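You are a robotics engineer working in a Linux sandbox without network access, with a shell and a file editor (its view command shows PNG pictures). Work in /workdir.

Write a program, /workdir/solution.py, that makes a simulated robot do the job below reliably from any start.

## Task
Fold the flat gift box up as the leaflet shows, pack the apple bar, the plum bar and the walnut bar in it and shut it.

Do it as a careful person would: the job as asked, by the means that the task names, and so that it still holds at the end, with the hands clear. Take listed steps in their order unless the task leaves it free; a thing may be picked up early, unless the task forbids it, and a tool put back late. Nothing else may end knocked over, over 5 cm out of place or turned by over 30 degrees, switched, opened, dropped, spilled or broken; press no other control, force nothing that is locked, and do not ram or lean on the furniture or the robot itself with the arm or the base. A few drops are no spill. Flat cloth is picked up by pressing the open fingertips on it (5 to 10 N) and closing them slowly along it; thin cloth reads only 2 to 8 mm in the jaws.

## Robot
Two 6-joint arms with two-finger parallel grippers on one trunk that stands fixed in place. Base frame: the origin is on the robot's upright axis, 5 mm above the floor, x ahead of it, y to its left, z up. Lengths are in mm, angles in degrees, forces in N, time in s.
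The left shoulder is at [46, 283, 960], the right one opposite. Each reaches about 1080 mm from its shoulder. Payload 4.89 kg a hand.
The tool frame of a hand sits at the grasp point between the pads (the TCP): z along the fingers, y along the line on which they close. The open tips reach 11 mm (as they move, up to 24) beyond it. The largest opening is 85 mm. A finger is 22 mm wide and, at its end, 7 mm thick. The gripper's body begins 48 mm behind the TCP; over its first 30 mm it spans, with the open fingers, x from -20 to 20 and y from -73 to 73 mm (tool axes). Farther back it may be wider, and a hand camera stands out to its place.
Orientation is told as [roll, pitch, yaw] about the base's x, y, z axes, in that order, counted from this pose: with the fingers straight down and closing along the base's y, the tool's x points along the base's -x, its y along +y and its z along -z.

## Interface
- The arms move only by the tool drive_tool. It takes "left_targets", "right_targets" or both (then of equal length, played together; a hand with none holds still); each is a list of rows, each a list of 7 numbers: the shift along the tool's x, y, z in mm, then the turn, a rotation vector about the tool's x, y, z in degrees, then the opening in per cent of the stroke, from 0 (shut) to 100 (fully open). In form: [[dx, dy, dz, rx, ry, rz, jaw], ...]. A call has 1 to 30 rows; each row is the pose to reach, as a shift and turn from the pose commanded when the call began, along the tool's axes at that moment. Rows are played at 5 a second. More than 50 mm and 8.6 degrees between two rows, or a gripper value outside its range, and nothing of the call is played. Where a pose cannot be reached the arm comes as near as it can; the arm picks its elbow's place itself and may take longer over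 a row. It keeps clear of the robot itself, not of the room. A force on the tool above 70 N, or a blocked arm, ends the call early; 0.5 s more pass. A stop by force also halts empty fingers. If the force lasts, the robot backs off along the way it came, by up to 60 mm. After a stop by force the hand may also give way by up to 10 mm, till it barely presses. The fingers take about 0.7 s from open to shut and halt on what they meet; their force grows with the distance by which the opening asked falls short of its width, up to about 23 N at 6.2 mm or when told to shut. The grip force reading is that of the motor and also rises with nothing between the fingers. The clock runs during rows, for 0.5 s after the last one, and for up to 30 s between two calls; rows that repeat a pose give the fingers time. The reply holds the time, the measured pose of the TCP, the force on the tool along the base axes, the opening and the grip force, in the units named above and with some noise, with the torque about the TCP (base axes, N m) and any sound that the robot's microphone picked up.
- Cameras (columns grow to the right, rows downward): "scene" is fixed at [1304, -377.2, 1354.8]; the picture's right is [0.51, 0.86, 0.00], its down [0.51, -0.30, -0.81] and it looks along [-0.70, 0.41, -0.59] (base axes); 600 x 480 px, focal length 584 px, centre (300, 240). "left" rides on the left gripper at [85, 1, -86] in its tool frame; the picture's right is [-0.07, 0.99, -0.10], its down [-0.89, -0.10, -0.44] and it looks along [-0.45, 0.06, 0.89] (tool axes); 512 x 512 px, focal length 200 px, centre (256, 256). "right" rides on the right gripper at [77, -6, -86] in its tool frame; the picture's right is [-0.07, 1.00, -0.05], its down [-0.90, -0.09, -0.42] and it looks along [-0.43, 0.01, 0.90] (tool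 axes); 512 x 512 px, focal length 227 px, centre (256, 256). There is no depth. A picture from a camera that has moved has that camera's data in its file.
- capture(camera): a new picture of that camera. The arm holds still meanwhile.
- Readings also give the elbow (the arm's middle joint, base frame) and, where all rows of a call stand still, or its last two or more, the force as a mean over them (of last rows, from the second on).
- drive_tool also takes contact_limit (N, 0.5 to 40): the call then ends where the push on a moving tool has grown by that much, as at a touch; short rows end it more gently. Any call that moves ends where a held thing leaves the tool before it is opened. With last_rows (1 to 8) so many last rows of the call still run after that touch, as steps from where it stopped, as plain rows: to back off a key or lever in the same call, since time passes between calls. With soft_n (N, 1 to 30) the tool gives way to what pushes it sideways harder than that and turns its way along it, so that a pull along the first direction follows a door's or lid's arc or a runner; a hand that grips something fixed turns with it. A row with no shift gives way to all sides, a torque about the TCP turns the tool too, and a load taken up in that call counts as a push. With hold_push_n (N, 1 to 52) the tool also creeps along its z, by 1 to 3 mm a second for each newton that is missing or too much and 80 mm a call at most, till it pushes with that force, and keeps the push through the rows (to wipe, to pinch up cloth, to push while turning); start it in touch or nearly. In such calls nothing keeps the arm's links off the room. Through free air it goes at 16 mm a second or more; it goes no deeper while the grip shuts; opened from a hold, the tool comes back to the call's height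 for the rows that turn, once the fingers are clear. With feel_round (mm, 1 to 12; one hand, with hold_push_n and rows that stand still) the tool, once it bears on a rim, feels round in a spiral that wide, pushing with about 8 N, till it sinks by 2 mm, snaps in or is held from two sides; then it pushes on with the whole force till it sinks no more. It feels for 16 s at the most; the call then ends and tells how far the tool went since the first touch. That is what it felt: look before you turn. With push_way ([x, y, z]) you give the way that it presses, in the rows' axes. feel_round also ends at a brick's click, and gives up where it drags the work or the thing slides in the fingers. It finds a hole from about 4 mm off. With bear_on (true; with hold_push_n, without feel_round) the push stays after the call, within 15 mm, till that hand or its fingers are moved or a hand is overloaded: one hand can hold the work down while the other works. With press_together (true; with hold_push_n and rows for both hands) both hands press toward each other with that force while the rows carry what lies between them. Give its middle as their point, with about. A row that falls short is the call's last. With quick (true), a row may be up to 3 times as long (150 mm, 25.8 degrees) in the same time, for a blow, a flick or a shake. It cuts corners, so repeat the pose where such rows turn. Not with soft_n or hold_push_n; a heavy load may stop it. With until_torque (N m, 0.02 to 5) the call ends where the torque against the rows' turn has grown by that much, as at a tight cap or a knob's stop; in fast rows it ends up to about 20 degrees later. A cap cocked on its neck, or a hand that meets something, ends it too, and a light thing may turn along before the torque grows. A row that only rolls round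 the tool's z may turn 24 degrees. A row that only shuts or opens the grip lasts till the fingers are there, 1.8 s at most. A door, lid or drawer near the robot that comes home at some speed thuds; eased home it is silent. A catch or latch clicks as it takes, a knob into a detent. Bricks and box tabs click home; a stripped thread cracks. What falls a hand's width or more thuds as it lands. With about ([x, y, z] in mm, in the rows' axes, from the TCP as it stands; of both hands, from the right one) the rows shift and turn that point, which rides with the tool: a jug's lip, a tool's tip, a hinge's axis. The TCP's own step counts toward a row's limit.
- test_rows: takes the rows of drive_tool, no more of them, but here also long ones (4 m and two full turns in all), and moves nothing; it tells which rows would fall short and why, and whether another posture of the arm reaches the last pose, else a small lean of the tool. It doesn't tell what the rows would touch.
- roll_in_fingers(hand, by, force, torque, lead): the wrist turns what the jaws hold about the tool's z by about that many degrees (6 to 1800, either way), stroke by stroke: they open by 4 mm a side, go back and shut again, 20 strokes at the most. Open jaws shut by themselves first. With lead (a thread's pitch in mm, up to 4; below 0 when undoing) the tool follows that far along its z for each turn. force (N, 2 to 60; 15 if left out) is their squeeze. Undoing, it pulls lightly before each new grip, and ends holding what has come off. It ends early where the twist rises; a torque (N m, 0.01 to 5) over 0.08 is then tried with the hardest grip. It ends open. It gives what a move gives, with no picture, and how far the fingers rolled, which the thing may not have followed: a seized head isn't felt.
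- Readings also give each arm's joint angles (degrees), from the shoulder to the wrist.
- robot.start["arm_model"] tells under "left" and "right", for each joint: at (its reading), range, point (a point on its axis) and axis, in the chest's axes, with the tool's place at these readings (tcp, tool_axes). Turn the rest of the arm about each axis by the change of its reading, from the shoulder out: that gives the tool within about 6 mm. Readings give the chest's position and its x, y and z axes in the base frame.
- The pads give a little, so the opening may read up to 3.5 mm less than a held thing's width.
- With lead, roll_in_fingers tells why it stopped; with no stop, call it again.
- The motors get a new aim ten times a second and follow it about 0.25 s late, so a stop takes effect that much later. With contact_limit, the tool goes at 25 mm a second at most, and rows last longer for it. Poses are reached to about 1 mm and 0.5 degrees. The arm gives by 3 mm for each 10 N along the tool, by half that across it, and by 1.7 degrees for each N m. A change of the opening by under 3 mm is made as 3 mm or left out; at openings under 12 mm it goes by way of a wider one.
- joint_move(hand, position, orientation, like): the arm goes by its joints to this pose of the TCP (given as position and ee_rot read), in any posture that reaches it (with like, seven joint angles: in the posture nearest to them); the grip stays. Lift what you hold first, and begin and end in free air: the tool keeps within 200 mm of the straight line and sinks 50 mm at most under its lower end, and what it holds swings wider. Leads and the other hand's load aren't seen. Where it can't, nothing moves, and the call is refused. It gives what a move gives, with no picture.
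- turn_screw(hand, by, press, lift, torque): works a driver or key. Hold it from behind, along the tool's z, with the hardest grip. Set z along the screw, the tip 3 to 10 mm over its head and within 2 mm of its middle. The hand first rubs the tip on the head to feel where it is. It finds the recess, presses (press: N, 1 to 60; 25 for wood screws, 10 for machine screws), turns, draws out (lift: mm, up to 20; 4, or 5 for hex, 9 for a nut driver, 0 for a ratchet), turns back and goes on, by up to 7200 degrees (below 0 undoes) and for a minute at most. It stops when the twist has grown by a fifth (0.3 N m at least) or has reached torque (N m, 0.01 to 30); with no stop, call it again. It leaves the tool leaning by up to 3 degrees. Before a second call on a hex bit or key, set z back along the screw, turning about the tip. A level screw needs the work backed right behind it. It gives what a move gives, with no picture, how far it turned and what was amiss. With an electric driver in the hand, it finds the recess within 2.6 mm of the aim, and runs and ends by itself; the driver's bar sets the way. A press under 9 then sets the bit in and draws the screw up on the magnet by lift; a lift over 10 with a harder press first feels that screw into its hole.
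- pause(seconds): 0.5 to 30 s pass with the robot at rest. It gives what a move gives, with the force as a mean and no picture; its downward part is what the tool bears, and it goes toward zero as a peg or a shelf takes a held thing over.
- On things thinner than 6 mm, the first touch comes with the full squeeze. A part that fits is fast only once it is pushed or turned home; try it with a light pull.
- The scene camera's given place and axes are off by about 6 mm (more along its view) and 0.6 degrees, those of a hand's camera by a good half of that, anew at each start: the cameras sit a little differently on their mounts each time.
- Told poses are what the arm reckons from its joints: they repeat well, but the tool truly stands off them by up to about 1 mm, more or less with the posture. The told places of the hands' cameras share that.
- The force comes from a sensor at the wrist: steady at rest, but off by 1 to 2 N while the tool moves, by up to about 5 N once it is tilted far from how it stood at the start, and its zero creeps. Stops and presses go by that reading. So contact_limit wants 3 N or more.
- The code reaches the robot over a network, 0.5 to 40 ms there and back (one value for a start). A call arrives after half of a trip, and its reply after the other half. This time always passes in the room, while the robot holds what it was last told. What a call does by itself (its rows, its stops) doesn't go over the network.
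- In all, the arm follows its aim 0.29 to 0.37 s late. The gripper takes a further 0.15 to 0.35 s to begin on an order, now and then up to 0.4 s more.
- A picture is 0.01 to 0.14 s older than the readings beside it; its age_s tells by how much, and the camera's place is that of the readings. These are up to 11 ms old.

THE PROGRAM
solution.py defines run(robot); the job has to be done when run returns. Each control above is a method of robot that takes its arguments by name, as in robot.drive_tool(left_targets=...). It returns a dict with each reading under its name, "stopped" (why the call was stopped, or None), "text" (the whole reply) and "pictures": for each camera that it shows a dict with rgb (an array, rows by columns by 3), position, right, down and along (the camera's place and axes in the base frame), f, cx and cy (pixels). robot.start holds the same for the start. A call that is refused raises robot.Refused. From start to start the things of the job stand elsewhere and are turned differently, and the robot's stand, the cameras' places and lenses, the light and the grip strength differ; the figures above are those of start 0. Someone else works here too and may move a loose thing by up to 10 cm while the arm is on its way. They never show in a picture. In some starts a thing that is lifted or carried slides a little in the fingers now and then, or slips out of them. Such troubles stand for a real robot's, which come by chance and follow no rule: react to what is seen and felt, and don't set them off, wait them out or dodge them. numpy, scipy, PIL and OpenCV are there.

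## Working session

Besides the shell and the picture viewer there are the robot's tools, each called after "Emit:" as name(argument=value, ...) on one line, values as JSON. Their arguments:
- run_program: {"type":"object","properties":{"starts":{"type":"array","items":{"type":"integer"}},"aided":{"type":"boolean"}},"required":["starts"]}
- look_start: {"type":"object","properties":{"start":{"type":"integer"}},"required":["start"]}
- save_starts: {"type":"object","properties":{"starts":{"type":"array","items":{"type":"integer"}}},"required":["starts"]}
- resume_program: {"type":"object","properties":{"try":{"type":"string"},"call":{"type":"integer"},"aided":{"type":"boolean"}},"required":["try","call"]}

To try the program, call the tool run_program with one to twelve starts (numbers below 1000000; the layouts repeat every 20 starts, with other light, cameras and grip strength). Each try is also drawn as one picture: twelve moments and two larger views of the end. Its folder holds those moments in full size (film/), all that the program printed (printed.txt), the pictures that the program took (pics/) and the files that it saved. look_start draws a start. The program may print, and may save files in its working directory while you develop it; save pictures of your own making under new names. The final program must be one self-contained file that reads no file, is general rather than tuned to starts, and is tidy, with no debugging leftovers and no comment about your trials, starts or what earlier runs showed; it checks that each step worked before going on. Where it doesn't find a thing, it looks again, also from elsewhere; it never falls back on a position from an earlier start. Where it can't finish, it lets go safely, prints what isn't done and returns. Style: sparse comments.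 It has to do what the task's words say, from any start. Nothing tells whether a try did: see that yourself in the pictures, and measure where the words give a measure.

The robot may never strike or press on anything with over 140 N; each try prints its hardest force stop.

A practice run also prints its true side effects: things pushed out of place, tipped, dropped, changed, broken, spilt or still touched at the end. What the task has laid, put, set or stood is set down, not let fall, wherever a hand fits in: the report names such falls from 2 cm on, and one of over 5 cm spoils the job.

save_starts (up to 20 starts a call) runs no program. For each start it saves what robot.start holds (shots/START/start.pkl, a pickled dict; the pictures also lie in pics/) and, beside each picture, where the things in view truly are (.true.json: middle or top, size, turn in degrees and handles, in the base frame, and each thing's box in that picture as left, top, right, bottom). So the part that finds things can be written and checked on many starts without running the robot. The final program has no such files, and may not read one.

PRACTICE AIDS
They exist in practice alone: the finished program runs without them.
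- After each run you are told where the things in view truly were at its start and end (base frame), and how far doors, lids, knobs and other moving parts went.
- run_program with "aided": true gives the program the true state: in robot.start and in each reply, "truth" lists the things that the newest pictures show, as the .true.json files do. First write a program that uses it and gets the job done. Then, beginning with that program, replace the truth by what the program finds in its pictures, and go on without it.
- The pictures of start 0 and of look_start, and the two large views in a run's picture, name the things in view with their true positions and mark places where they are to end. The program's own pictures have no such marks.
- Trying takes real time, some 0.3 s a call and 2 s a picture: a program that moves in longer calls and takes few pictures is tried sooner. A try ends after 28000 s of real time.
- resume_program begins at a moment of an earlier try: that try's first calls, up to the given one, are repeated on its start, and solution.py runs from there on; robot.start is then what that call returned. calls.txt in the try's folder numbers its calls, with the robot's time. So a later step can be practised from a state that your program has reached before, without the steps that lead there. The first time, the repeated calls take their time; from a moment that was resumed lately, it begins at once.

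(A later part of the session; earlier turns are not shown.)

Emit:
resume_program(try="061_start88", call=323, aided=true)

```text
start 88: the program ran to its end; ended at 585 s after 38 calls; force stops 0; side effects: sweet walnut was dropped, not set down; walnut bar was let fall 6 cm into its place; picture: runs/062_start88/film.png
truly, at the start (base frame, mm): flat gift box middle [423.0, -217.0, 748.0], turned -105.0 degrees; apple bar middle [453.0, 5.0, 756.0], turned 150.0 degrees; flat gift box inside top [425.0, -218.0, 750.0], turned -105.0 degrees; plum bar middle [786.0, -59.0, 756.0], turned 142.0 degrees; walnut bar middle [618.0, -29.0, 756.0], turned -169.0 degrees; leaflet middle [599.0, 164.0, 879.0], turned -16.0 degrees; flat gift box right lid wing middle [610.0, -366.0, 748.0], turned to 0.0 degrees (shut 90.0, open 0.0); flat gift box right back ear middle [502.0, -348.0, 748.0], turned to 0.0 degrees (shut 90.0, open 0.0); flat gift box lid middle [632.0, -273.0, 748.0], turned to 0.0 degrees (shut 90.0, open 0.0); flat gift box lid flap middle [729.0, -299.0, 748.0], turned to 0.0 degrees (shut 90.0, open 0.0); flat gift box back wall middle [530.0, -246.0, 748.0], turned to -0.0 degrees (shut 90.0, open 0.0); flat gift box left side middle [450.0, -115.0, 748.0], turned to 0.0 degrees (shut 90.0, open 0.0); flat gift box left back ear middle [557.0, -144.0, 748.0], turned to 0.0 degrees (shut 90.0, open 0.0); flat gift box left lid wing middle [660.0, -182.0, 748.0], turned to 0.0 degrees (shut 90.0, open 0.0); flat gift box right side middle [396.0, -319.0, 748.0], turned to 0.0 degrees (shut 90.0, open 0.0); flat gift box left front ear middle [342.0, -86.0, 748.0], turned to -0.0 degrees (shut 90.0, open 0.0)
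truly, at the end (base frame, mm): flat gift box middle [483.0, -194.0, 748.0], turned -102.0 degrees; apple bar middle [443.0, -185.0, 759.0], turned 79.0 degrees; flat gift box inside top [485.0, -194.0, 750.0], turned -102.0 degrees; plum bar middle [485.0, -197.0, 759.0], turned 78.0 degrees; walnut bar middle [577.0, -40.0, 756.0], turned -141.0 degrees; flat gift box wall top middle [401.0, -176.0, 796.0], turned to 92.3 degrees (shut 90.0, open 0.0); flat gift box right side middle [466.0, -274.0, 772.0], turned to 90.0 degrees (shut 90.0, open 0.0); flat gift box inner wall middle [405.0, -177.0, 772.0], turned to 86.9 degrees (shut 90.0, open 0.0); flat gift box left side middle [500.0, -114.0, 772.0], turned to 90.4 degrees (shut 90.0, open 0.0); flat gift box front wall middle [398.0, -176.0, 772.0], turned to 89.4 degrees (shut 90.0, open 0.0); flat gift box right back ear middle [553.0, -264.0, 772.0], turned to 91.3 degrees (shut 90.0, open 0.0); flat gift box left back ear middle [575.0, -158.0, 772.0], turned to 91.0 degrees (shut 90.0, open 0.0); flat gift box back wall middle [591.0, -217.0, 749.0], turned to 2.3 degrees (shut 90.0, open 0.0); flat gift box lid middle [695.0, -239.0, 752.0], turned to -1.1 degrees (shut 90.0, open 0.0); flat gift box right lid wing middle [681.0, -317.0, 771.0], turned to 82.2 degrees (shut 90.0, open 0.0); flat gift box left lid wing middle [714.0, -160.0, 770.0], turned to 76.5 degrees (shut 90.0, open 0.0)
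truly, parts that move: flat gift box right lid wing turns from 90 (shut) to 0 (open) degrees: 0 at the start, 0 to 144.5 on the way, 82.2 at the end; flat gift box right back ear turns from 90 (shut) to 0 (open) degrees: 0 at the start, -62 to 162 on the way, 91.3 at the end; flat gift box lid turns from 90 (shut) to 0 (open) degrees: 0 at the start, -1.2 to 0.1 on the way, -1.1 at the end; flat gift box lid flap turns from 90 (shut) to 0 (open) degrees: 0 at the start, 0 to 142.6 on the way, 81 at the end; flat gift box back wall turns from 90 (shut) to 0 (open) degrees: -0 at the start, -0.1 to 89.1 on the way, 2.3 at the end; flat gift box left side turns from 90 (shut) to 0 (open) degrees: 0 at the start, 0 to 152.9 on the way, 90.4 at the end; flat gift box left back ear turns from 90 (shut) to 0 (open) degrees: 0 at the start, -52.6 to 162.1 on the way, 91 at the end; flat gift box left lid wing turns from 90 (shut) to 0 (open) degrees: 0 at the start, 0 to 135 on the way, 76.5 at the end
walnut False [-123.2   58.4   18.3] [-0.9 -0.5  1. ]
3.4
[-1.2 -2.4  3.6]
  went [-47.3   1.2   0. ] 20.0 box [0.  0.  0.6]
plum False [ 2.6 -6.5 21.3] [-0.6 -1.   0.2]
5.1
[-3.5  1.2  4.7]
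  went [14.3 38.8  0. ] 10.0 box [0.  0.  0.6]
plum False [16.5 32.2 21.2] [-0.1 -0.9  1. ]
5.4
[ 1.3 -1.8  4.7]
  went [-14.2 -29.6   0. ] -9.0 box [0.  0.  0.6]
```

```bash
cd /workdir/dev && ls && wc -l *.py && cat h_job.py
```

```text
a_core.py
b_blank.py
c_vision.py
d_reach.py
e_motion.py
exp.sh
f_poses.py
g_bench.py
h_job.py
lf.py
lg
mk.sh
mock.py
mont.py
off.py
old
prys.py
sm
st
sub.py
top.py
tv.py
vis.py
z_dbg.py
   98 a_core.py
   91 b_blank.py
  311 c_vision.py
   81 d_reach.py
   95 e_motion.py
  144 f_poses.py
  226 g_bench.py
  470 h_job.py
   24 lf.py
   50 mock.py
   16 mont.py
   24 off.py
   11 prys.py
    4 sub.py
   23 top.py
   16 tv.py
   21 vis.py
  102 z_dbg.py
 1807 total
# ---------------------------------------------------------------- the job

FINGER_ROOM = 19.0
Grasp = namedtuple("Grasp", "hand point camera tilt put_camera")


def square(half, step):
    return np.mgrid[-half:half + 1:step, -half:half + 1:step, 0:1].reshape(3, -1).T


class Job(Bench):
    def __init__(self, robot):
        super().__init__(robot)
        self.lead = self.aid = self.carrier = self.pin = None
        self.packed, self.bar_width = [], BAR_WIDTH

    def steps(self):
        return [("finding the box", self.survey),
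                ("folding the sides", self.fold_sides),
                ("folding the ears", self.fold_ears),
                ("locking the front wall", self.fold_front),
                ("folding the back wall", self.fold_back),
                ("folding the lid's wings and flap", self.fold_lid),
                *[(f"packing the {name} bar", lambda name=name: self.pack(name)) for name in BAR_HUES],
                ("raising the lid", self.raise_lid),
                ("shutting the lid", self.shut)]

    def hold(self, hand, u, v, gap=45.0, force=40.0):
        """Pin the card to the table with two fingertips."""
        self.pin = u, v, gap
        self.travel(self.other(hand), self.other(hand).watching(v))
        for _ in range(4):
            self.travel(hand, hand.holding(u, v, 75, gap), 70)
            if self.track("left", "right") > 10:
                continue
            self.go(hand, *[hand.holding(u, v, w, gap) for w in (40, 20, CARD + 3)])
            if self.arms.press(hand.name, -UP, force, 22) > force / 2 and self.track("left", "right", held=True) < 12:
                return
            self.let_go(hand)
        raise Failed("the card would not stay under the holding hand")

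    def let_go(self, hand):
        aim = self.arms.aim[hand.name]
        self.arms.go(hand.name, *[moved(aim, UP * up)._replace(gap=aim.gap + 8) for up in (10, 20, 30, 84)])

    def approach(self, hand, crease):
        """A way to a flat panel's edge right at the table, whose height is felt beside the panel or else on it."""
        for out, thick in ((crease.length + 4, 0), (crease.length - 26, CARD)):
            self.go(hand, *[crease.finger(out, thick + up) for up in (12, 2)])
            free = self.arms.force(hand.name)
            if not self.attempt(hand, crease.finger(out, thick - 2.8), step=1.6):
                return [], free
            level = self.box.local(self.arms.tip(hand.name))[2] - thick - 0.4
            felt = (self.arms.force(hand.name) - free)[2] > 2
            if thick or not felt:
                self.go(hand, crease.finger(out, 12), crease.beside(12))
            if felt:
                break
        high = level + thick / 2
        return [crease.finger(crease.length + out, up) for out, up in ((4, high), (4, high), (-1, high), (-1, level))], free

    def pry(self, hand, panel, crease, force, angle):
        """Lift a flat panel by friction on its edge, so far that it stays off the table."""
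        arms, name = self.arms, hand.name
        for push in force * vec(1, 1.15, 1.3, 1.15, 1.3):
            self.travel(hand, crease.beside(40), 70)
            way, free = self.approach(hand, crease)
            lifted, inward = False, -crease.frame.axes[:, 0]
            if way and self.attempt(hand, *way, moved(way[-1], inward * 0.36 * push), step=3):
                arms.press(name, self.box.axes @ inward, push, 4, free)
                slack = (self.box.local(arms.aim[name].pos) - crease.finger(crease.length, 0).pos) @ crease.frame.axes
                arc = [crease.prying(a, slack, push) for a in sweep(4, angle, 4)]
                lifted = self.attempt(hand, *arc, *arc[-1:] * 5, step=10) and np.linalg.norm(free - arms.force(name)) > 2.5
            if not any(self.attempt(hand, crease.finger(crease.length + 12, crease.length)) for _ in range(4)):
                raise Failed(f"the {name} hand is caught at the table")
            self.folds[panel] = 0.45 * angle * lifted
            self.track(held=True)
            if lifted:
                return
            self.let_go(self.other(hand))
            self.hold(self.other(hand), *self.pin)
        raise Failed("a panel would not lift off the table")

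    def stands(self, panel):
        return not self.shows(panel, {panel: 0})

    def free_spot(self, crease_at, most):
        """The spot along a crease where no bar is in the fingers' way."""
        return min(map(crease_at, sorted(sweep(-most, most, 15), key=abs)),
                   key=lambda crease: self.crowding([self.box.place(crease.beside())]))

    def fold_up(self, hand, panel, crease, peak, dwell):
        """Bend a panel well past the angle at which it is to rest."""
        for _ in range(3):
            self.pry(hand, panel, crease, 25, 50)
            self.go(hand, crease.beside(12), crease.beside(2), *map(crease.scooping, sweep(15, 55, 8)),
                    *map(crease.holding, sweep(66, peak, 8)), step=12)
            self.arms.wait(dwell)
            self.go(hand, *map(crease.holding, sweep(peak, peak / 2, 18)), crease.beside(75))
            self.folds[panel] = 0.56 * peak
            self.look(hand.name)
            if self.stands(panel):
                return
        raise Failed("a panel would not stand")

    def watch(self):
        for hand in self.hands:
            self.travel(hand, hand.watching())
        self.track()

    def place_blank(self):
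        """Slide the blank to where both hands can work on it."""
        for tries_left in (3, 2, 1, 0):
            place, self.lead = self.best_place(tray_pairs, square(200, 20), [0], rectangle(-100, 100, -120, 130))
            self.aid = self.other(self.lead)
            if place is self.box or not tries_left:
                return
            self.hold(self.aid, 25, 40, force=12)
            self.arms.shift(self.aid.name, place.origin - self.box.origin, step=8)
            self.box = Frame(place.origin, self.box.yaw)
            self.let_go(self.aid)
            self.watch()

    def fold_sides(self):
        self.place_blank()
        for hand in (self.lead, self.aid):
            self.hold(self.other(hand), 25, 0)
            self.fold_up(hand, ("side", hand.s), self.free_spot(hand.side, 45), 160, 6)
            self.let_go(self.other(hand))

    def bend_ears(self, hand):
        self.hold(self.other(hand), 25, 0)
        for end, peak in ((1, 163), (-1, 156)):
            self.travel(hand, hand.at_ear(end, -42), 72)
            self.go(hand, *[hand.at_ear(end, a) for a in sweep(-25, peak, 14)], step=15)
            self.arms.wait(3)
            self.go(hand, *[hand.at_ear(end, a) for a in sweep(peak, peak / 2, 25)], hand.at_ear(end, peak / 2, 75))
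            self.folds["ear", hand.s, end] = 90
        self.go(hand, *[hand.side().finger(30, up, 12) for up in (75, 34)])
        self.go(hand, *[hand.side().finger(out, 34, 12) for out in (10, 0, 0, 0, 20)], hand.side().beside(75), step=20)
        self.let_go(self.other(hand))

    def fold_ears(self):
        undone = self.aid, self.lead
        for _ in range(3):
            for hand in undone:
                self.bend_ears(hand)
            self.watch()
            undone = [hand for hand in self.hands if not all(self.stands(("ear", hand.s, end)) for end in (1, -1))]
            if not undone:
                return
        raise Failed("an ear would not stay bent")

    def bend_front(self):
        """Raise the front wall, and bend the inner wall over its top."""
        hand = self.lead
        u = min((0, 15, -15, 30, -30), key=lambda u: self.crowding(
            map(self.box.place, [hand.inner(u).beside(), hand.at_front(124, 4, u=24 + u)])))
        self.pry(hand, "inner", hand.inner(u), 21, 62)
        for _ in range(3):
            self.travel(hand, hand.at_front(124, 30, u=24 + u), 50)
            path = [(124, 4)] + [(91 * cos(a) + 13, 91 * sin(a) - 15) for a in sweep(12, 66, 8)]
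            self.go(hand, *[hand.at_front(*p, u=24 + u) for p in path], step=14)
            self.go(hand, *[hand.at_front(84 * cos(a) + 13, 84 * sin(a) - 6) for a in sweep(72, 106, 8)], step=7)
            self.go(hand, *[hand.at_front(*p) for p in ((-19, 70), (-26, 64), (-29, 56), (-28, 49), (-26, 44))], step=3)
            self.arms.wait(3)
            self.go(hand, *[hand.at_front(*p) for p in ((-28, 56), (-20, 72), (0, 84), (25, 92), (60, 100))])
            self.folds.update(front=48, inner=64)
            self.track(held=True)
            if not self.shows("inner", {"front": 0, "inner": 25}):
                return
        raise Failed("the front wall would not stand")

    def clamp_front(self):
        """Push the front wall upright with one finger, and fold the inner wall down against it with the other."""
        arms, hand = self.arms, self.lead
        for _ in range(3):
            self.go(hand, *[hand.at_front(out, up, 70, 42) for out, up in ((85, 80), (65, 55), (47, 33))])
            self.go(hand, *[hand.at_front(44 * cos(a) + 1, 44 * sin(a) + 1, 70, 42) for a in sweep(48, 90, 10)])
            self.go(hand, hand.at_front(1, 45, 42, 42), step=0.7)
            self.go(hand, hand.at_front(1, 34, 40, 36), hand.at_front(1, 27, 32, 27), step=1.5)
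            if arms.measured(hand.name).gap < 38:
                arms.heard = ""
                self.go(hand, *[hand.at_front(1, *p) for p in ((24, 21, 17), (21, 14, 8), (19, 8, 0))], step=2)
                return
            arms.grip(hand.name, 70)
            self.go(hand, hand.at_front(25, 95, 70, 42), hand.at_front(85, 95, 70, 42))
            self.track(held=True)
        raise Failed("the inner wall would not fold down")

    def ease_tabs(self, thickest):
        """Tabs that catch on the base keep the doubled wall thick: pinch it lower down and draw them up."""
        hand = self.lead
        for _ in range(3):
            if self.arms.measured(hand.name).gap > thickest:
                self.go(hand, *[hand.at_front(1, 19, 26)] * 5, *[hand.at_front(1, 19, 8)] * 5)
                self.go(hand, hand.at_front(1, 27, 8), step=0.6)

    def lock_tabs(self):
        """One hand clamps the doubled wall; the other presses its tabs into the base."""
        arms, hand, aid = self.arms, self.lead, self.aid
        self.let_go(aid)
        self.go(aid, *[aid.holding(58, -EAR_V, w, 0) for w in (85, 70, 60)], step=15)
        free = arms.force(aid.name)
        for force, clamp in ((8, 8), (20, 8), (32, 8), (45, 8), (60, 8), (60, 0)):
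            if arms.heard.count("click") < 2:
                if clamp != arms.aim[hand.name].gap:
                    arms.grip(hand.name, clamp)
                arms.press(aid.name, -UP, force, 10, free)
        arms.shift(aid.name, 0.3 * (arms.force(aid.name) - free) * (X + Y) + self.box.axes @ Y)
        arms.grip(hand.name, 30)
        arms.press(aid.name, -UP, 60, 10, free)
        arms.wait(2)
        locked = "click" in arms.heard
        if not locked:
            arms.grip(hand.name, 75)
        arms.shift(aid.name, UP * 50)
        arms.shift(hand.name, UP * (60 if locked else 85))
        return locked

    def fold_front(self):
        self.hold(self.aid, 35, 36, gap=20)
        self.bend_front()
        for thickest in (15, 11, 11):
            self.clamp_front()
            self.ease_tabs(thickest)
            if self.lock_tabs():
                self.folds.update(dict.fromkeys([("side", 1), ("side", -1), "front", "top", "inner"], 90))
                return self.watch()
            self.hold(self.aid, 35, 36, gap=20)
            self.travel(self.lead, self.lead.at_front(85, 80, 70, 42), 100)
        raise Failed("the tabs did not click home")

    def grasp_pose(self, frame, grasp, camera, up, gap):
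        way = grasp.camera @ camera
        point = X * grasp.point * way + UP * (5 + up + 11 * abs(sin(grasp.tilt)))
        return frame.pose(point, lean(camera, grasp.tilt), camera, gap)

    def plan_grasp(self, name, slot):
        def cost(grasp):
            taking = [self.grasp_pose(self.bars[name].frame, grasp, grasp.camera, up, 50) for up in (0, 70)]
            putting = [self.grasp_pose(slot, grasp, grasp.put_camera, 0, 40)]
            pos, rot = stacked(taking + putting)
            rolls = posture(grasp.hand.name, pos, rot).roll
            return (self.strain(grasp.hand.name, pos, rot) + self.crowding(taking[:1], but=name)
                    + grasp.tilt ** 2 + grasp.point ** 2 + np.ptp(rolls) / 4)

        options = product(self.hands, (0, -12, 12), (X, -X), (0, -12, 12, -24, 24), (X, -X))
        return min((Grasp(*option) for option in options), key=cost)

    def hover(self, name, slot):
        """Bring an open hand over a bar and measure it from there."""
        for attempt, aside in enumerate((0, 0, 50, 0, 90, 50)):
            if name not in self.bars:
                self.look()
                if not any(self.spot_bar(name, views) for views in self.look_around()):
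                    break
            grasp, thought = self.plan_grasp(name, slot), self.bars.pop(name).frame
            self.park(self.other(grasp.hand).name)
            above = self.grasp_pose(thought, grasp, grasp.camera, 85, 75)
            self.fly(grasp.hand.name, moved(above, aside * unit(self.box.origin + UP * 20 - thought.origin)))
            bar = self.spot_bar(name, self.look(grasp.hand.name), thought.origin, 210)
            if bar and (bar.whole or attempt > 2):
                off, turned = np.linalg.norm(bar.frame.origin - thought.origin), wrap(bar.frame.yaw - thought.yaw, 180)
                if off < 14 and abs(turned) < 12:
                    return grasp, Frame(bar.frame.origin, thought.yaw + turned)
        raise Failed(f"the {name} bar is not to be seen")

    def take(self, grasp, frame, width):
        arms, name = self.arms, grasp.hand.name
        arms.go(name, *[self.grasp_pose(frame, grasp, grasp.camera, up, width + 14) for up in (80, 70, 50, 22)])
        if arms.drive({name: [self.grasp_pose(frame, grasp, grasp.camera, 0, width + 14)]}, step=5, contact_limit=6):
            arms.grip(name, 0)
            if arms.measured(name).gap > 10:
                return True
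        arms.grip(name, width + 14)
        arms.shift(name, UP * 80)
        return False

    def carry(self, grasp, slot):
        arms, name = self.arms, grasp.hand.name
        width = arms.measured(name).gap
        above, low, down = (self.grasp_pose(slot, grasp, grasp.put_camera, CARD + up, 0) for up in (65, 9, -0.5))
        self.carrier = name
        if arms.drive({name: self.route(name, above, 72) + [low]}, step=30, carrying=True):
            arms.drive({name: [down]}, step=3, carrying=True, contact_limit=4)
        self.release()
        return width + 1

    def release(self):
        """Set down what is still in the hand."""
        arms, name = self.arms, self.carrier
        height = arms.tip(name)[2] - self.box.origin[2] - CARD
        if arms.measured(name).gap > 10:
            if height > 12:
                arms.drive({name: [moved(arms.aim[name], -UP * height)]}, step=4, carrying=True, contact_limit=4)
            arms.grip(name, arms.measured(name).gap + 7)
        self.carrier = None
        arms.shift(name, UP * 85)

    def slot(self, index):
        """Where the middle of a bar is to end, and where it is set down with room for the fingers."""
        width = self.bar_width
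        final = (index - 1) * width + FINGER_ROOM * ((index == 2) - 0.5)
        return final, (-24, final + FINGER_ROOM, final)[index]

    def pack(self, name):
        index = len(self.packed)
        for _ in range(5):
            grasp, frame = self.hover(name, self.box.sub((0, self.slot(index)[1], 0)))
            hand = grasp.hand
            if self.take(grasp, frame, min(self.bars.pop(name).width, 38)):
                self.bar_width = max(self.carry(grasp, self.box.sub((0, self.slot(index)[1], 0))), 31)
                final, dropped = self.slot(index)
                self.arms.grip(hand.name, 75)
                bar = self.spot_bar(name, self.look(hand.name), self.box.origin + UP * CARD, 300)
                if bar and np.linalg.norm(self.box.local(bar.frame.origin)[:2] - (0, dropped)) < 16:
                    self.packed.append(name)
                    del self.bars[name]
                    if dropped > final:
                        self.nudge(hand, grasp.put_camera, dropped + self.bar_width / 2, final + self.bar_width / 2)
                    return
        raise Failed(f"the {name} bar did not get into the box")

    def nudge(self, hand, camera, start, end):
        """Slide a bar toward the front wall, by its rear edge."""
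        path = (start + 7, 80), (start + 7, 50), (start + 7, 8), (end, 8), (end + 5, 8), (end + 5, 90)
        self.go(hand, *[BOX.pose((0, v + 13, w), -UP, camera) for v, w in path], step=12)
        self.track(hand.name, "scene")

    def drag(self, place):
        """Slide the tray to a place by a side wall."""
        hand = self.easiest(lambda h: self.way_to(place, h.astride(28, 0)))
        self.travel(hand, hand.astride(80, 30))
        self.track(hand.name, "scene")
        self.go(hand, *[hand.astride(w, 30) for w in (70, 45, 28)])
        self.arms.grip(hand.name, 0)
        self.arms.go(hand.name, *self.way_to(place, hand.astride(27, 0)), step=12)
        self.box = place
        self.arms.grip(hand.name, 30)
        self.arms.shift(hand.name, UP * 60)
        self.track(hand.name, "scene")

    def place_tray(self, pairs_of):
        for name in PARKS:
            self.park(name)
        self.look()
        for name in BAR_HUES.keys() - self.packed:
            self.spot_bar(name, self.views)
        place, self.lead = self.best_place(pairs_of, square(240, 20), range(-40, 41, 10), rectangle(-70, 70, -100, 240))
        self.aid = self.other(self.lead)
        if place is not self.box:
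            self.drag(place)

    def fold_back(self):
        """Fold the back wall square to the base by tipping the tray up while the lid is pinned."""
        self.place_tray(lid_pairs)
        arms, hand = self.arms, self.lead
        for _ in range(3):
            self.hold(self.aid, 25, 200)
            self.travel(hand, hand.round_side(0, 80, 30))
            self.go(hand, *[hand.round_side(0, w, 30) for w in (60, 40, 28)])
            arms.grip(hand.name, 0)
            self.go(hand, *[hand.round_side(a, 28, 0) for a in sweep(0, 90, 5)])
            arms.wait(2)
            held = arms.measured(hand.name).gap > CARD / 2
            self.go(hand, *[hand.round_side(a, 28, 0) for a in sweep(90, 0, 5)])
            arms.wait(3)
            arms.grip(hand.name, 30)
            self.go(hand, hand.round_side(0, 80, 30))
            if held:
                return
            self.let_go(self.aid)
        raise Failed("the tray slid out of the fingers")

    def fold_lid(self):
        lead, aid = self.lead, self.aid
        self.fold_up(lead, ("wing", lead.s), self.free_spot(lead.wing, 30), 145, 3)
        self.fold_up(lead, "flap", self.free_spot(lead.flap, 30), 140, 3)
        self.let_go(aid)
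        self.hold(lead, 25, 200)
        self.fold_up(aid, ("wing", aid.s), self.free_spot(aid.wing, 30), 145, 3)
        self.let_go(lead)

    def raise_lid(self):
        """Lift the lid off the table by its flap, then push it upright from behind."""
        self.place_tray(shutting_pairs)
        arms, hand, aid = self.arms, self.lead, self.aid
        self.travel(hand, hand.round_flap(0, 75, 50, 5))
        self.travel(aid, aid.on_rim(80))
        self.track("left", "right")
        self.go(aid, aid.on_rim(58))
        arms.press(aid.name, -UP, 18, 14)
        self.go(hand, hand.round_flap(0, 55, 50, 5), hand.round_flap(0, 18, 50, 5), *[hand.round_flap(0, 18, 0)] * 4)
        self.go(hand, *[hand.round_flap(a, 18, 0) for a in sweep(0, 55, 5)])
        arms.wait(3)
        self.go(hand, *[hand.round_flap(a, 18, 0) for a in sweep(55, 24, 8)])
        arms.grip(hand.name, 30)
        self.go(hand, hand.round_flap(24, 80, 30))
        self.travel(hand, moved(hand.behind_lid(9), Y * 12), 170)
        self.go(hand, *[hand.behind_lid(a) for a in sweep(9, 90, 5)])
        self.go(hand, *[hand.over_wing(80 - 22 * t, 55 + 50 * t, t) for t in np.linspace(0, 1, 5)])
        self.folds.update(back=89, lid=32)

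    def tuck_wings(self):
        arms, aid = self.arms, self.aid
        arms.shift(aid.name, UP * 20)
        beside = aid.over_wing(68, 105)
        self.go(aid, *aid.off_rim())
        self.travel(aid, moved(beside, aid.out * 45))
        self.track("left", "right", held=True)
        self.go(aid, beside, aid.over_wing(58, 105))
        self.go_both(lambda hand: [hand.over_wing(58, u) for u in sweep(105, 72, 5)])
        self.go_both(lambda hand: [hand.over_wing(a, 72) for a in sweep(58, 38, 3)])
        self.go_both(lambda hand: [hand.over_wing(a, 72) for a in sweep(38, 18, 3)])
        self.go_both(lambda hand: [hand.over_wing(18, u) for u in (80, 86)])

    def tuck_flap(self):
        hand, aid = self.lead, self.aid
        self.folds.update({"back": 90, "lid": 72, "flap": 80, ("wing", 1): 90, ("wing", -1): 90})
        self.arms.shift(aid.name, UP * 45)
        self.travel(aid, moved(aid.over_flap(18, 25), UP * 45), 0)
        self.track(held=True)
        self.go(aid, aid.over_flap(18, 25), step=15)
        self.travel(hand, hand.behind_back(25, 30), 115)
        self.go(hand, hand.behind_back(0, 30), step=8)
        self.go(aid, aid.over_flap(18, -6), step=5)
        self.go(aid, *[aid.over_flap(a, -6) for a in sweep(18, 11, 1.5)])
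        self.go(aid, aid.over_flap(11, 22), step=8)
        self.go(aid, *[aid.over_flap(a, 22) for a in sweep(11, -0.5, 1.5)])
        self.arms.wait(4)
        self.go(hand, hand.behind_back(20, 30), hand.behind_back(20, 90))
        self.folds = dict.fromkeys(PANELS.keys() - {"base"}, 90)

    def shut(self):
        self.tuck_wings()
        for _ in range(3):
            self.tuck_flap()
            self.travel(self.aid, self.aid.watching())
            self.arms.wait(3)
            self.watch()
            if not self.shows("lid", {"lid": 82}):
                return
        raise Failed("the lid stands ajar")

    def lift_off(self, name):
        arms = self.arms
        if self.carrier == name:
            self.release()
        arms.grip(name, max(arms.aim[name].gap, 20))
        arms.go(name, raised(arms.aim[name], HIGH - 120))

    def stand_clear(self):
        for move, name in product((self.lift_off, self.park), PARKS):
            try:
                move(name)
            except (Failed, self.arms.robot.Refused) as trouble:
                print(f"Could not take the {name} hand clear: {trouble}.")


def run(robot):
    job = Job(robot)
    steps = job.steps()
    for done, (_, step) in enumerate(steps):
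        try:
            step()
        except (Failed, robot.Refused) as trouble:
            print(f"Stopped: {trouble}. Not done: {', '.join(what for what, _ in steps[done:])}.")
            break
    job.stand_clear()
```

```bash
cd /workdir/dev && cat a_core.py e_motion.py && cat mk.sh exp.sh sm
```

```text
"""Fold a flat mailer box, pack three bars in it and shut it."""
import re
from collections import namedtuple
from itertools import product

import cv2
import numpy as np
from scipy.optimize import least_squares
from scipy.spatial.transform import Rotation

Pose = namedtuple("Pose", "pos rot gap")
X, Y, UP = np.eye(3)
FULL_GAP = 85.0


class Failed(Exception):
    pass


def vec(*a):
    return np.array(a, float)


def unit(v):
    return np.asarray(v, float) / np.linalg.norm(v)


def sin(deg):
    return np.sin(np.radians(deg))


def cos(deg):
    return np.cos(np.radians(deg))


def turn(axis, deg):
    return Rotation.from_rotvec(unit(axis) * deg, degrees=True).as_matrix()


def wrap(deg, period=360.0):
    return (deg + period / 2) % period - period / 2


def sweep(first, last, step):
    return np.linspace(first, last, int(np.ceil(abs(last - first) / step)) + 1)


def lean(toward, deg):
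    """Finger direction of a hand that leans this way from the vertical."""
    return -unit(toward) * sin(deg) - UP * cos(deg)


def tip_reach(gap):
    """How far the fingertips stand beyond the TCP at this opening."""
    return np.sqrt(57.5 ** 2 - (gap / 2 - 5.6) ** 2) - 33.0


def moved(pose, by):
    return pose._replace(pos=pose.pos + by)


def raised(pose, level):
    return moved(pose, UP * max(0, level - pose.pos[2]))


def between(a, b, t, twist=0.0):
    spin = Rotation.from_matrix(a.rot.T @ b.rot).as_rotvec()
    return Pose(a.pos + t * (b.pos - a.pos), a.rot @ Rotation.from_rotvec(t * spin).as_matrix() @ turn(UP, t * twist),
                a.gap + t * (b.gap - a.gap))


class Frame:
    """A level frame on the table."""

    def __init__(self, origin, yaw):
        self.origin, self.yaw = np.array(origin, float), float(yaw)
        self.axes = turn(UP, yaw)

    def world(self, p):
        return self.origin + np.asarray(p, float) @ self.axes.T

    def local(self, p):
        return (np.asarray(p, float) - self.origin) @ self.axes

    def sub(self, p, yaw=0.0):
        return Frame(self.world(p), self.yaw + yaw)

    def place(self, pose):
        return Pose(self.world(pose.pos), self.axes @ pose.rot, pose.gap)

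    def pose(self, point, fingers, camera, gap=0.0, offset=(0, 0, 0)):
        """Tool pose that puts the fingertips' middle (plus a tool-axes offset) at a local point."""
        z = unit(fingers)
        x = unit(camera - z * (z @ camera))
        rot = self.axes @ np.column_stack([x, np.cross(z, x), z])
        return Pose(self.world(point) - rot @ (vec(*offset) + UP * tip_reach(gap)), rot, gap)


# ---------------------------------------------------------------- motion

class Arms:
    def __init__(self, robot):
        self.robot, self.reply = robot, robot.start
        self.aim = {h: self.measured(h) for h in ("left", "right")}
        self.heard = ""

    def measured(self, hand):
        rot = Rotation.from_euler("xyz", self.reply[hand + "_ee_rot"], degrees=True).as_matrix()
        return Pose(vec(*self.reply[hand + "_position"]), rot @ np.diag([-1.0, 1.0, -1.0]),
                    float(np.clip(self.reply[hand + "_finger_gap"], 0, FULL_GAP)))

    def force(self, hand):
        return vec(*self.reply[hand + "_wrist_force"])

    def tip(self, hand):
        now = self.measured(hand)
        return now.pos + now.rot[:, 2] * tip_reach(now.gap)

    def wait(self, seconds):
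        self.reply = self.robot.pause(seconds=seconds)
        self.heard += self.reply["text"]

    def rows(self, paths, step):
        rows = {h: [] for h in paths}
        last = {h: self.aim[h] for h in paths}
        for i in range(max(map(len, paths.values()))):
            goal = {h: path[min(i, len(path) - 1)] for h, path in paths.items()}
            count = max(max(np.linalg.norm(goal[h].pos - last[h].pos) / step,
                            np.degrees(Rotation.from_matrix(last[h].rot.T @ goal[h].rot).magnitude()) / 8.3) for h in paths)
            count = max(1, int(np.ceil(count - 1e-6)))
            for h in paths:
                rows[h] += [between(last[h], goal[h], (k + 1) / count) for k in range(count)]
            last = goal
        return rows

    def play(self, chunk, options):
        targets = {}
        for h, poses in chunk.items():
            start, self.aim[h] = self.aim[h], poses[-1]
            targets[h + "_targets"] = [
                [*map(float, (p.pos - start.pos) @ start.rot),
                 *map(float, Rotation.from_matrix(start.rot.T @ p.rot).as_rotvec(degrees=True)),
                 float(np.clip(100 * p.gap / FULL_GAP, 0, 100))] for p in poses]
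        self.reply = self.robot.drive_tool(**targets, **options)
        self.heard += self.reply["text"]
        if self.reply["stopped"] or "short by" in self.reply["text"]:
            for h in self.aim if self.reply["stopped"] else chunk:
                self.aim[h] = self.measured(h)._replace(gap=self.aim[h].gap)
            return False
        return True

    def drive(self, paths, step=40.0, carrying=False, **options):
        """Move the hands through lists of poses. False if the move was cut short."""
        rows, before, shortfalls = self.rows(paths, step), dict(self.aim), 0
        for _ in range(40):
            done, count = 30, max(map(len, rows.values()))
            if not self.play({h: r[:30] for h, r in rows.items()}, options):
                short = re.search(r"\(row (\d+):.*?short by ([\d.]+) mm", self.reply["text"])
                # Card that springs away from empty fingers stops both arms like a lost load.
                lost = re.search(r"row (\d+).*left the tool", self.reply["text"])
                if lost and not carrying:
                    done, rows = int(lost[1]) - 1, {h: rows.get(h, [before[h]] * count) for h in before}
                elif short and float(short[2]) < 25 and shortfalls < 8 and not self.reply["stopped"]:
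                    done, shortfalls = int(short[1]), shortfalls + 1
                else:
                    return False
            if done >= count:
                return True
            rows = self.rows({h: r[done:] for h, r in rows.items()}, 45)
        return False

    def go(self, hand, *poses, step=40.0):
        if not self.drive({hand: list(poses)}, step):
            raise Failed(f"the {hand} hand was held up")

    def shift(self, hand, by, step=40.0):
        self.go(hand, moved(self.aim[hand], by), step=step)

    def grip(self, hand, gap):
        self.go(hand, *[self.aim[hand]._replace(gap=gap)] * 2)

    def press(self, hand, way, force, most, free=None):
        """Creep along `way`, at most so many mm, until pushing with about `force`. Gives the push."""
        free = self.force(hand) if free is None else free
        gone, push = 0.0, (free - self.force(hand)) @ way
        while push < 0.8 * force and gone < most:
            stride = min(max(0.8, 0.36 * (force - push)), most - gone + 0.01)
            self.shift(hand, way * stride, step=3.0)
            gone += stride
            push = (free - self.force(hand)) @ way
        return push


#!/bin/bash
# mk.sh            final program
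# mk.sh dbg [RUN STEP] with logging, optionally resuming at a step of a run
cd /workdir/dev; cat [a-h]_*.py > ../solution.py
[ -n "$1" ] && cat z_dbg.py >> ../solution.py
[ -n "$2" ] && { l=$(grep "^($3, " ../runs/$2/states.txt); echo "RESUME = $l" >> ../solution.py; echo "$l" | cut -c1-12; }
python3 -m py_compile ../solution.py; rm -rf ../__pycache__
#!/bin/bash
# exp.sh RUNDIR STEP < body : body of def test(job), run on the restored state with the true box pose
cd /workdir/dev; ./mk.sh dbg $1 $2 >/dev/null
cat >> ../solution.py <<'X'
def run(robot):
    spy = Spy(robot, 0); robot.start.setdefault('pictures', {}); job = spy.job = Job(spy)
    aim = dict(job.arms.aim); restore(job, RESUME[2]); job.arms.aim = aim; job.arms.wait(0.5)
    t = true_box(spy.truth); job.box = Frame((*t.origin[:2], job.box.origin[2]), t.yaw)
    np.set_printoptions(suppress=True, precision=1)
    ang = lambda n: [t['now'] for t in spy.truth if SHORT.get(t['name'][14:]) == n][0]
    try: test(job, job.arms, ang)
    except Failed as e: print('FAILED', e)
def test(job, A, ang):
X
cat >> ../solution.py
#!/bin/bash
# sm [run number]: one summary per start
cd /workdir; date +%T; n=${1:-$(ls runs | tail -1 | cut -c1-3)}
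for d in runs/${n}_*; do L=$d/log.txt
 echo "${d#runs/} $(grep -h STEP $L | tail -1 | cut -d' ' -f2) $(grep -h 'FAILED\|DONE' $L | tr '\n' ' ')$(grep -h '^END' $L | tr ' ' '\n' | awk -F= 'NF>1&&($2<87||$2>93){printf $0" "} NF>1{n++} END{printf "n"n}')$(for k in a p w; do grep -o " $k([^)]*)" $L | tail -1 | tr -d '\n'; done) BW$(sed -n '/^STEP 4/,/^STEP 5/p' $L | grep -o 'BW=[0-9]*' | cut -c4- | sort -n | tail -1) pry$(grep -c ' pry ' $L) take$(grep -c ' take ' $L) $(grep -o 'out of reach\|thud\|LEAF\|leant\|passed its limit\|ease_tabs\|shows.*True\|seek_around\|look_around' $L | sort | uniq -c | tr -s ' \n' ' ')"; done
```

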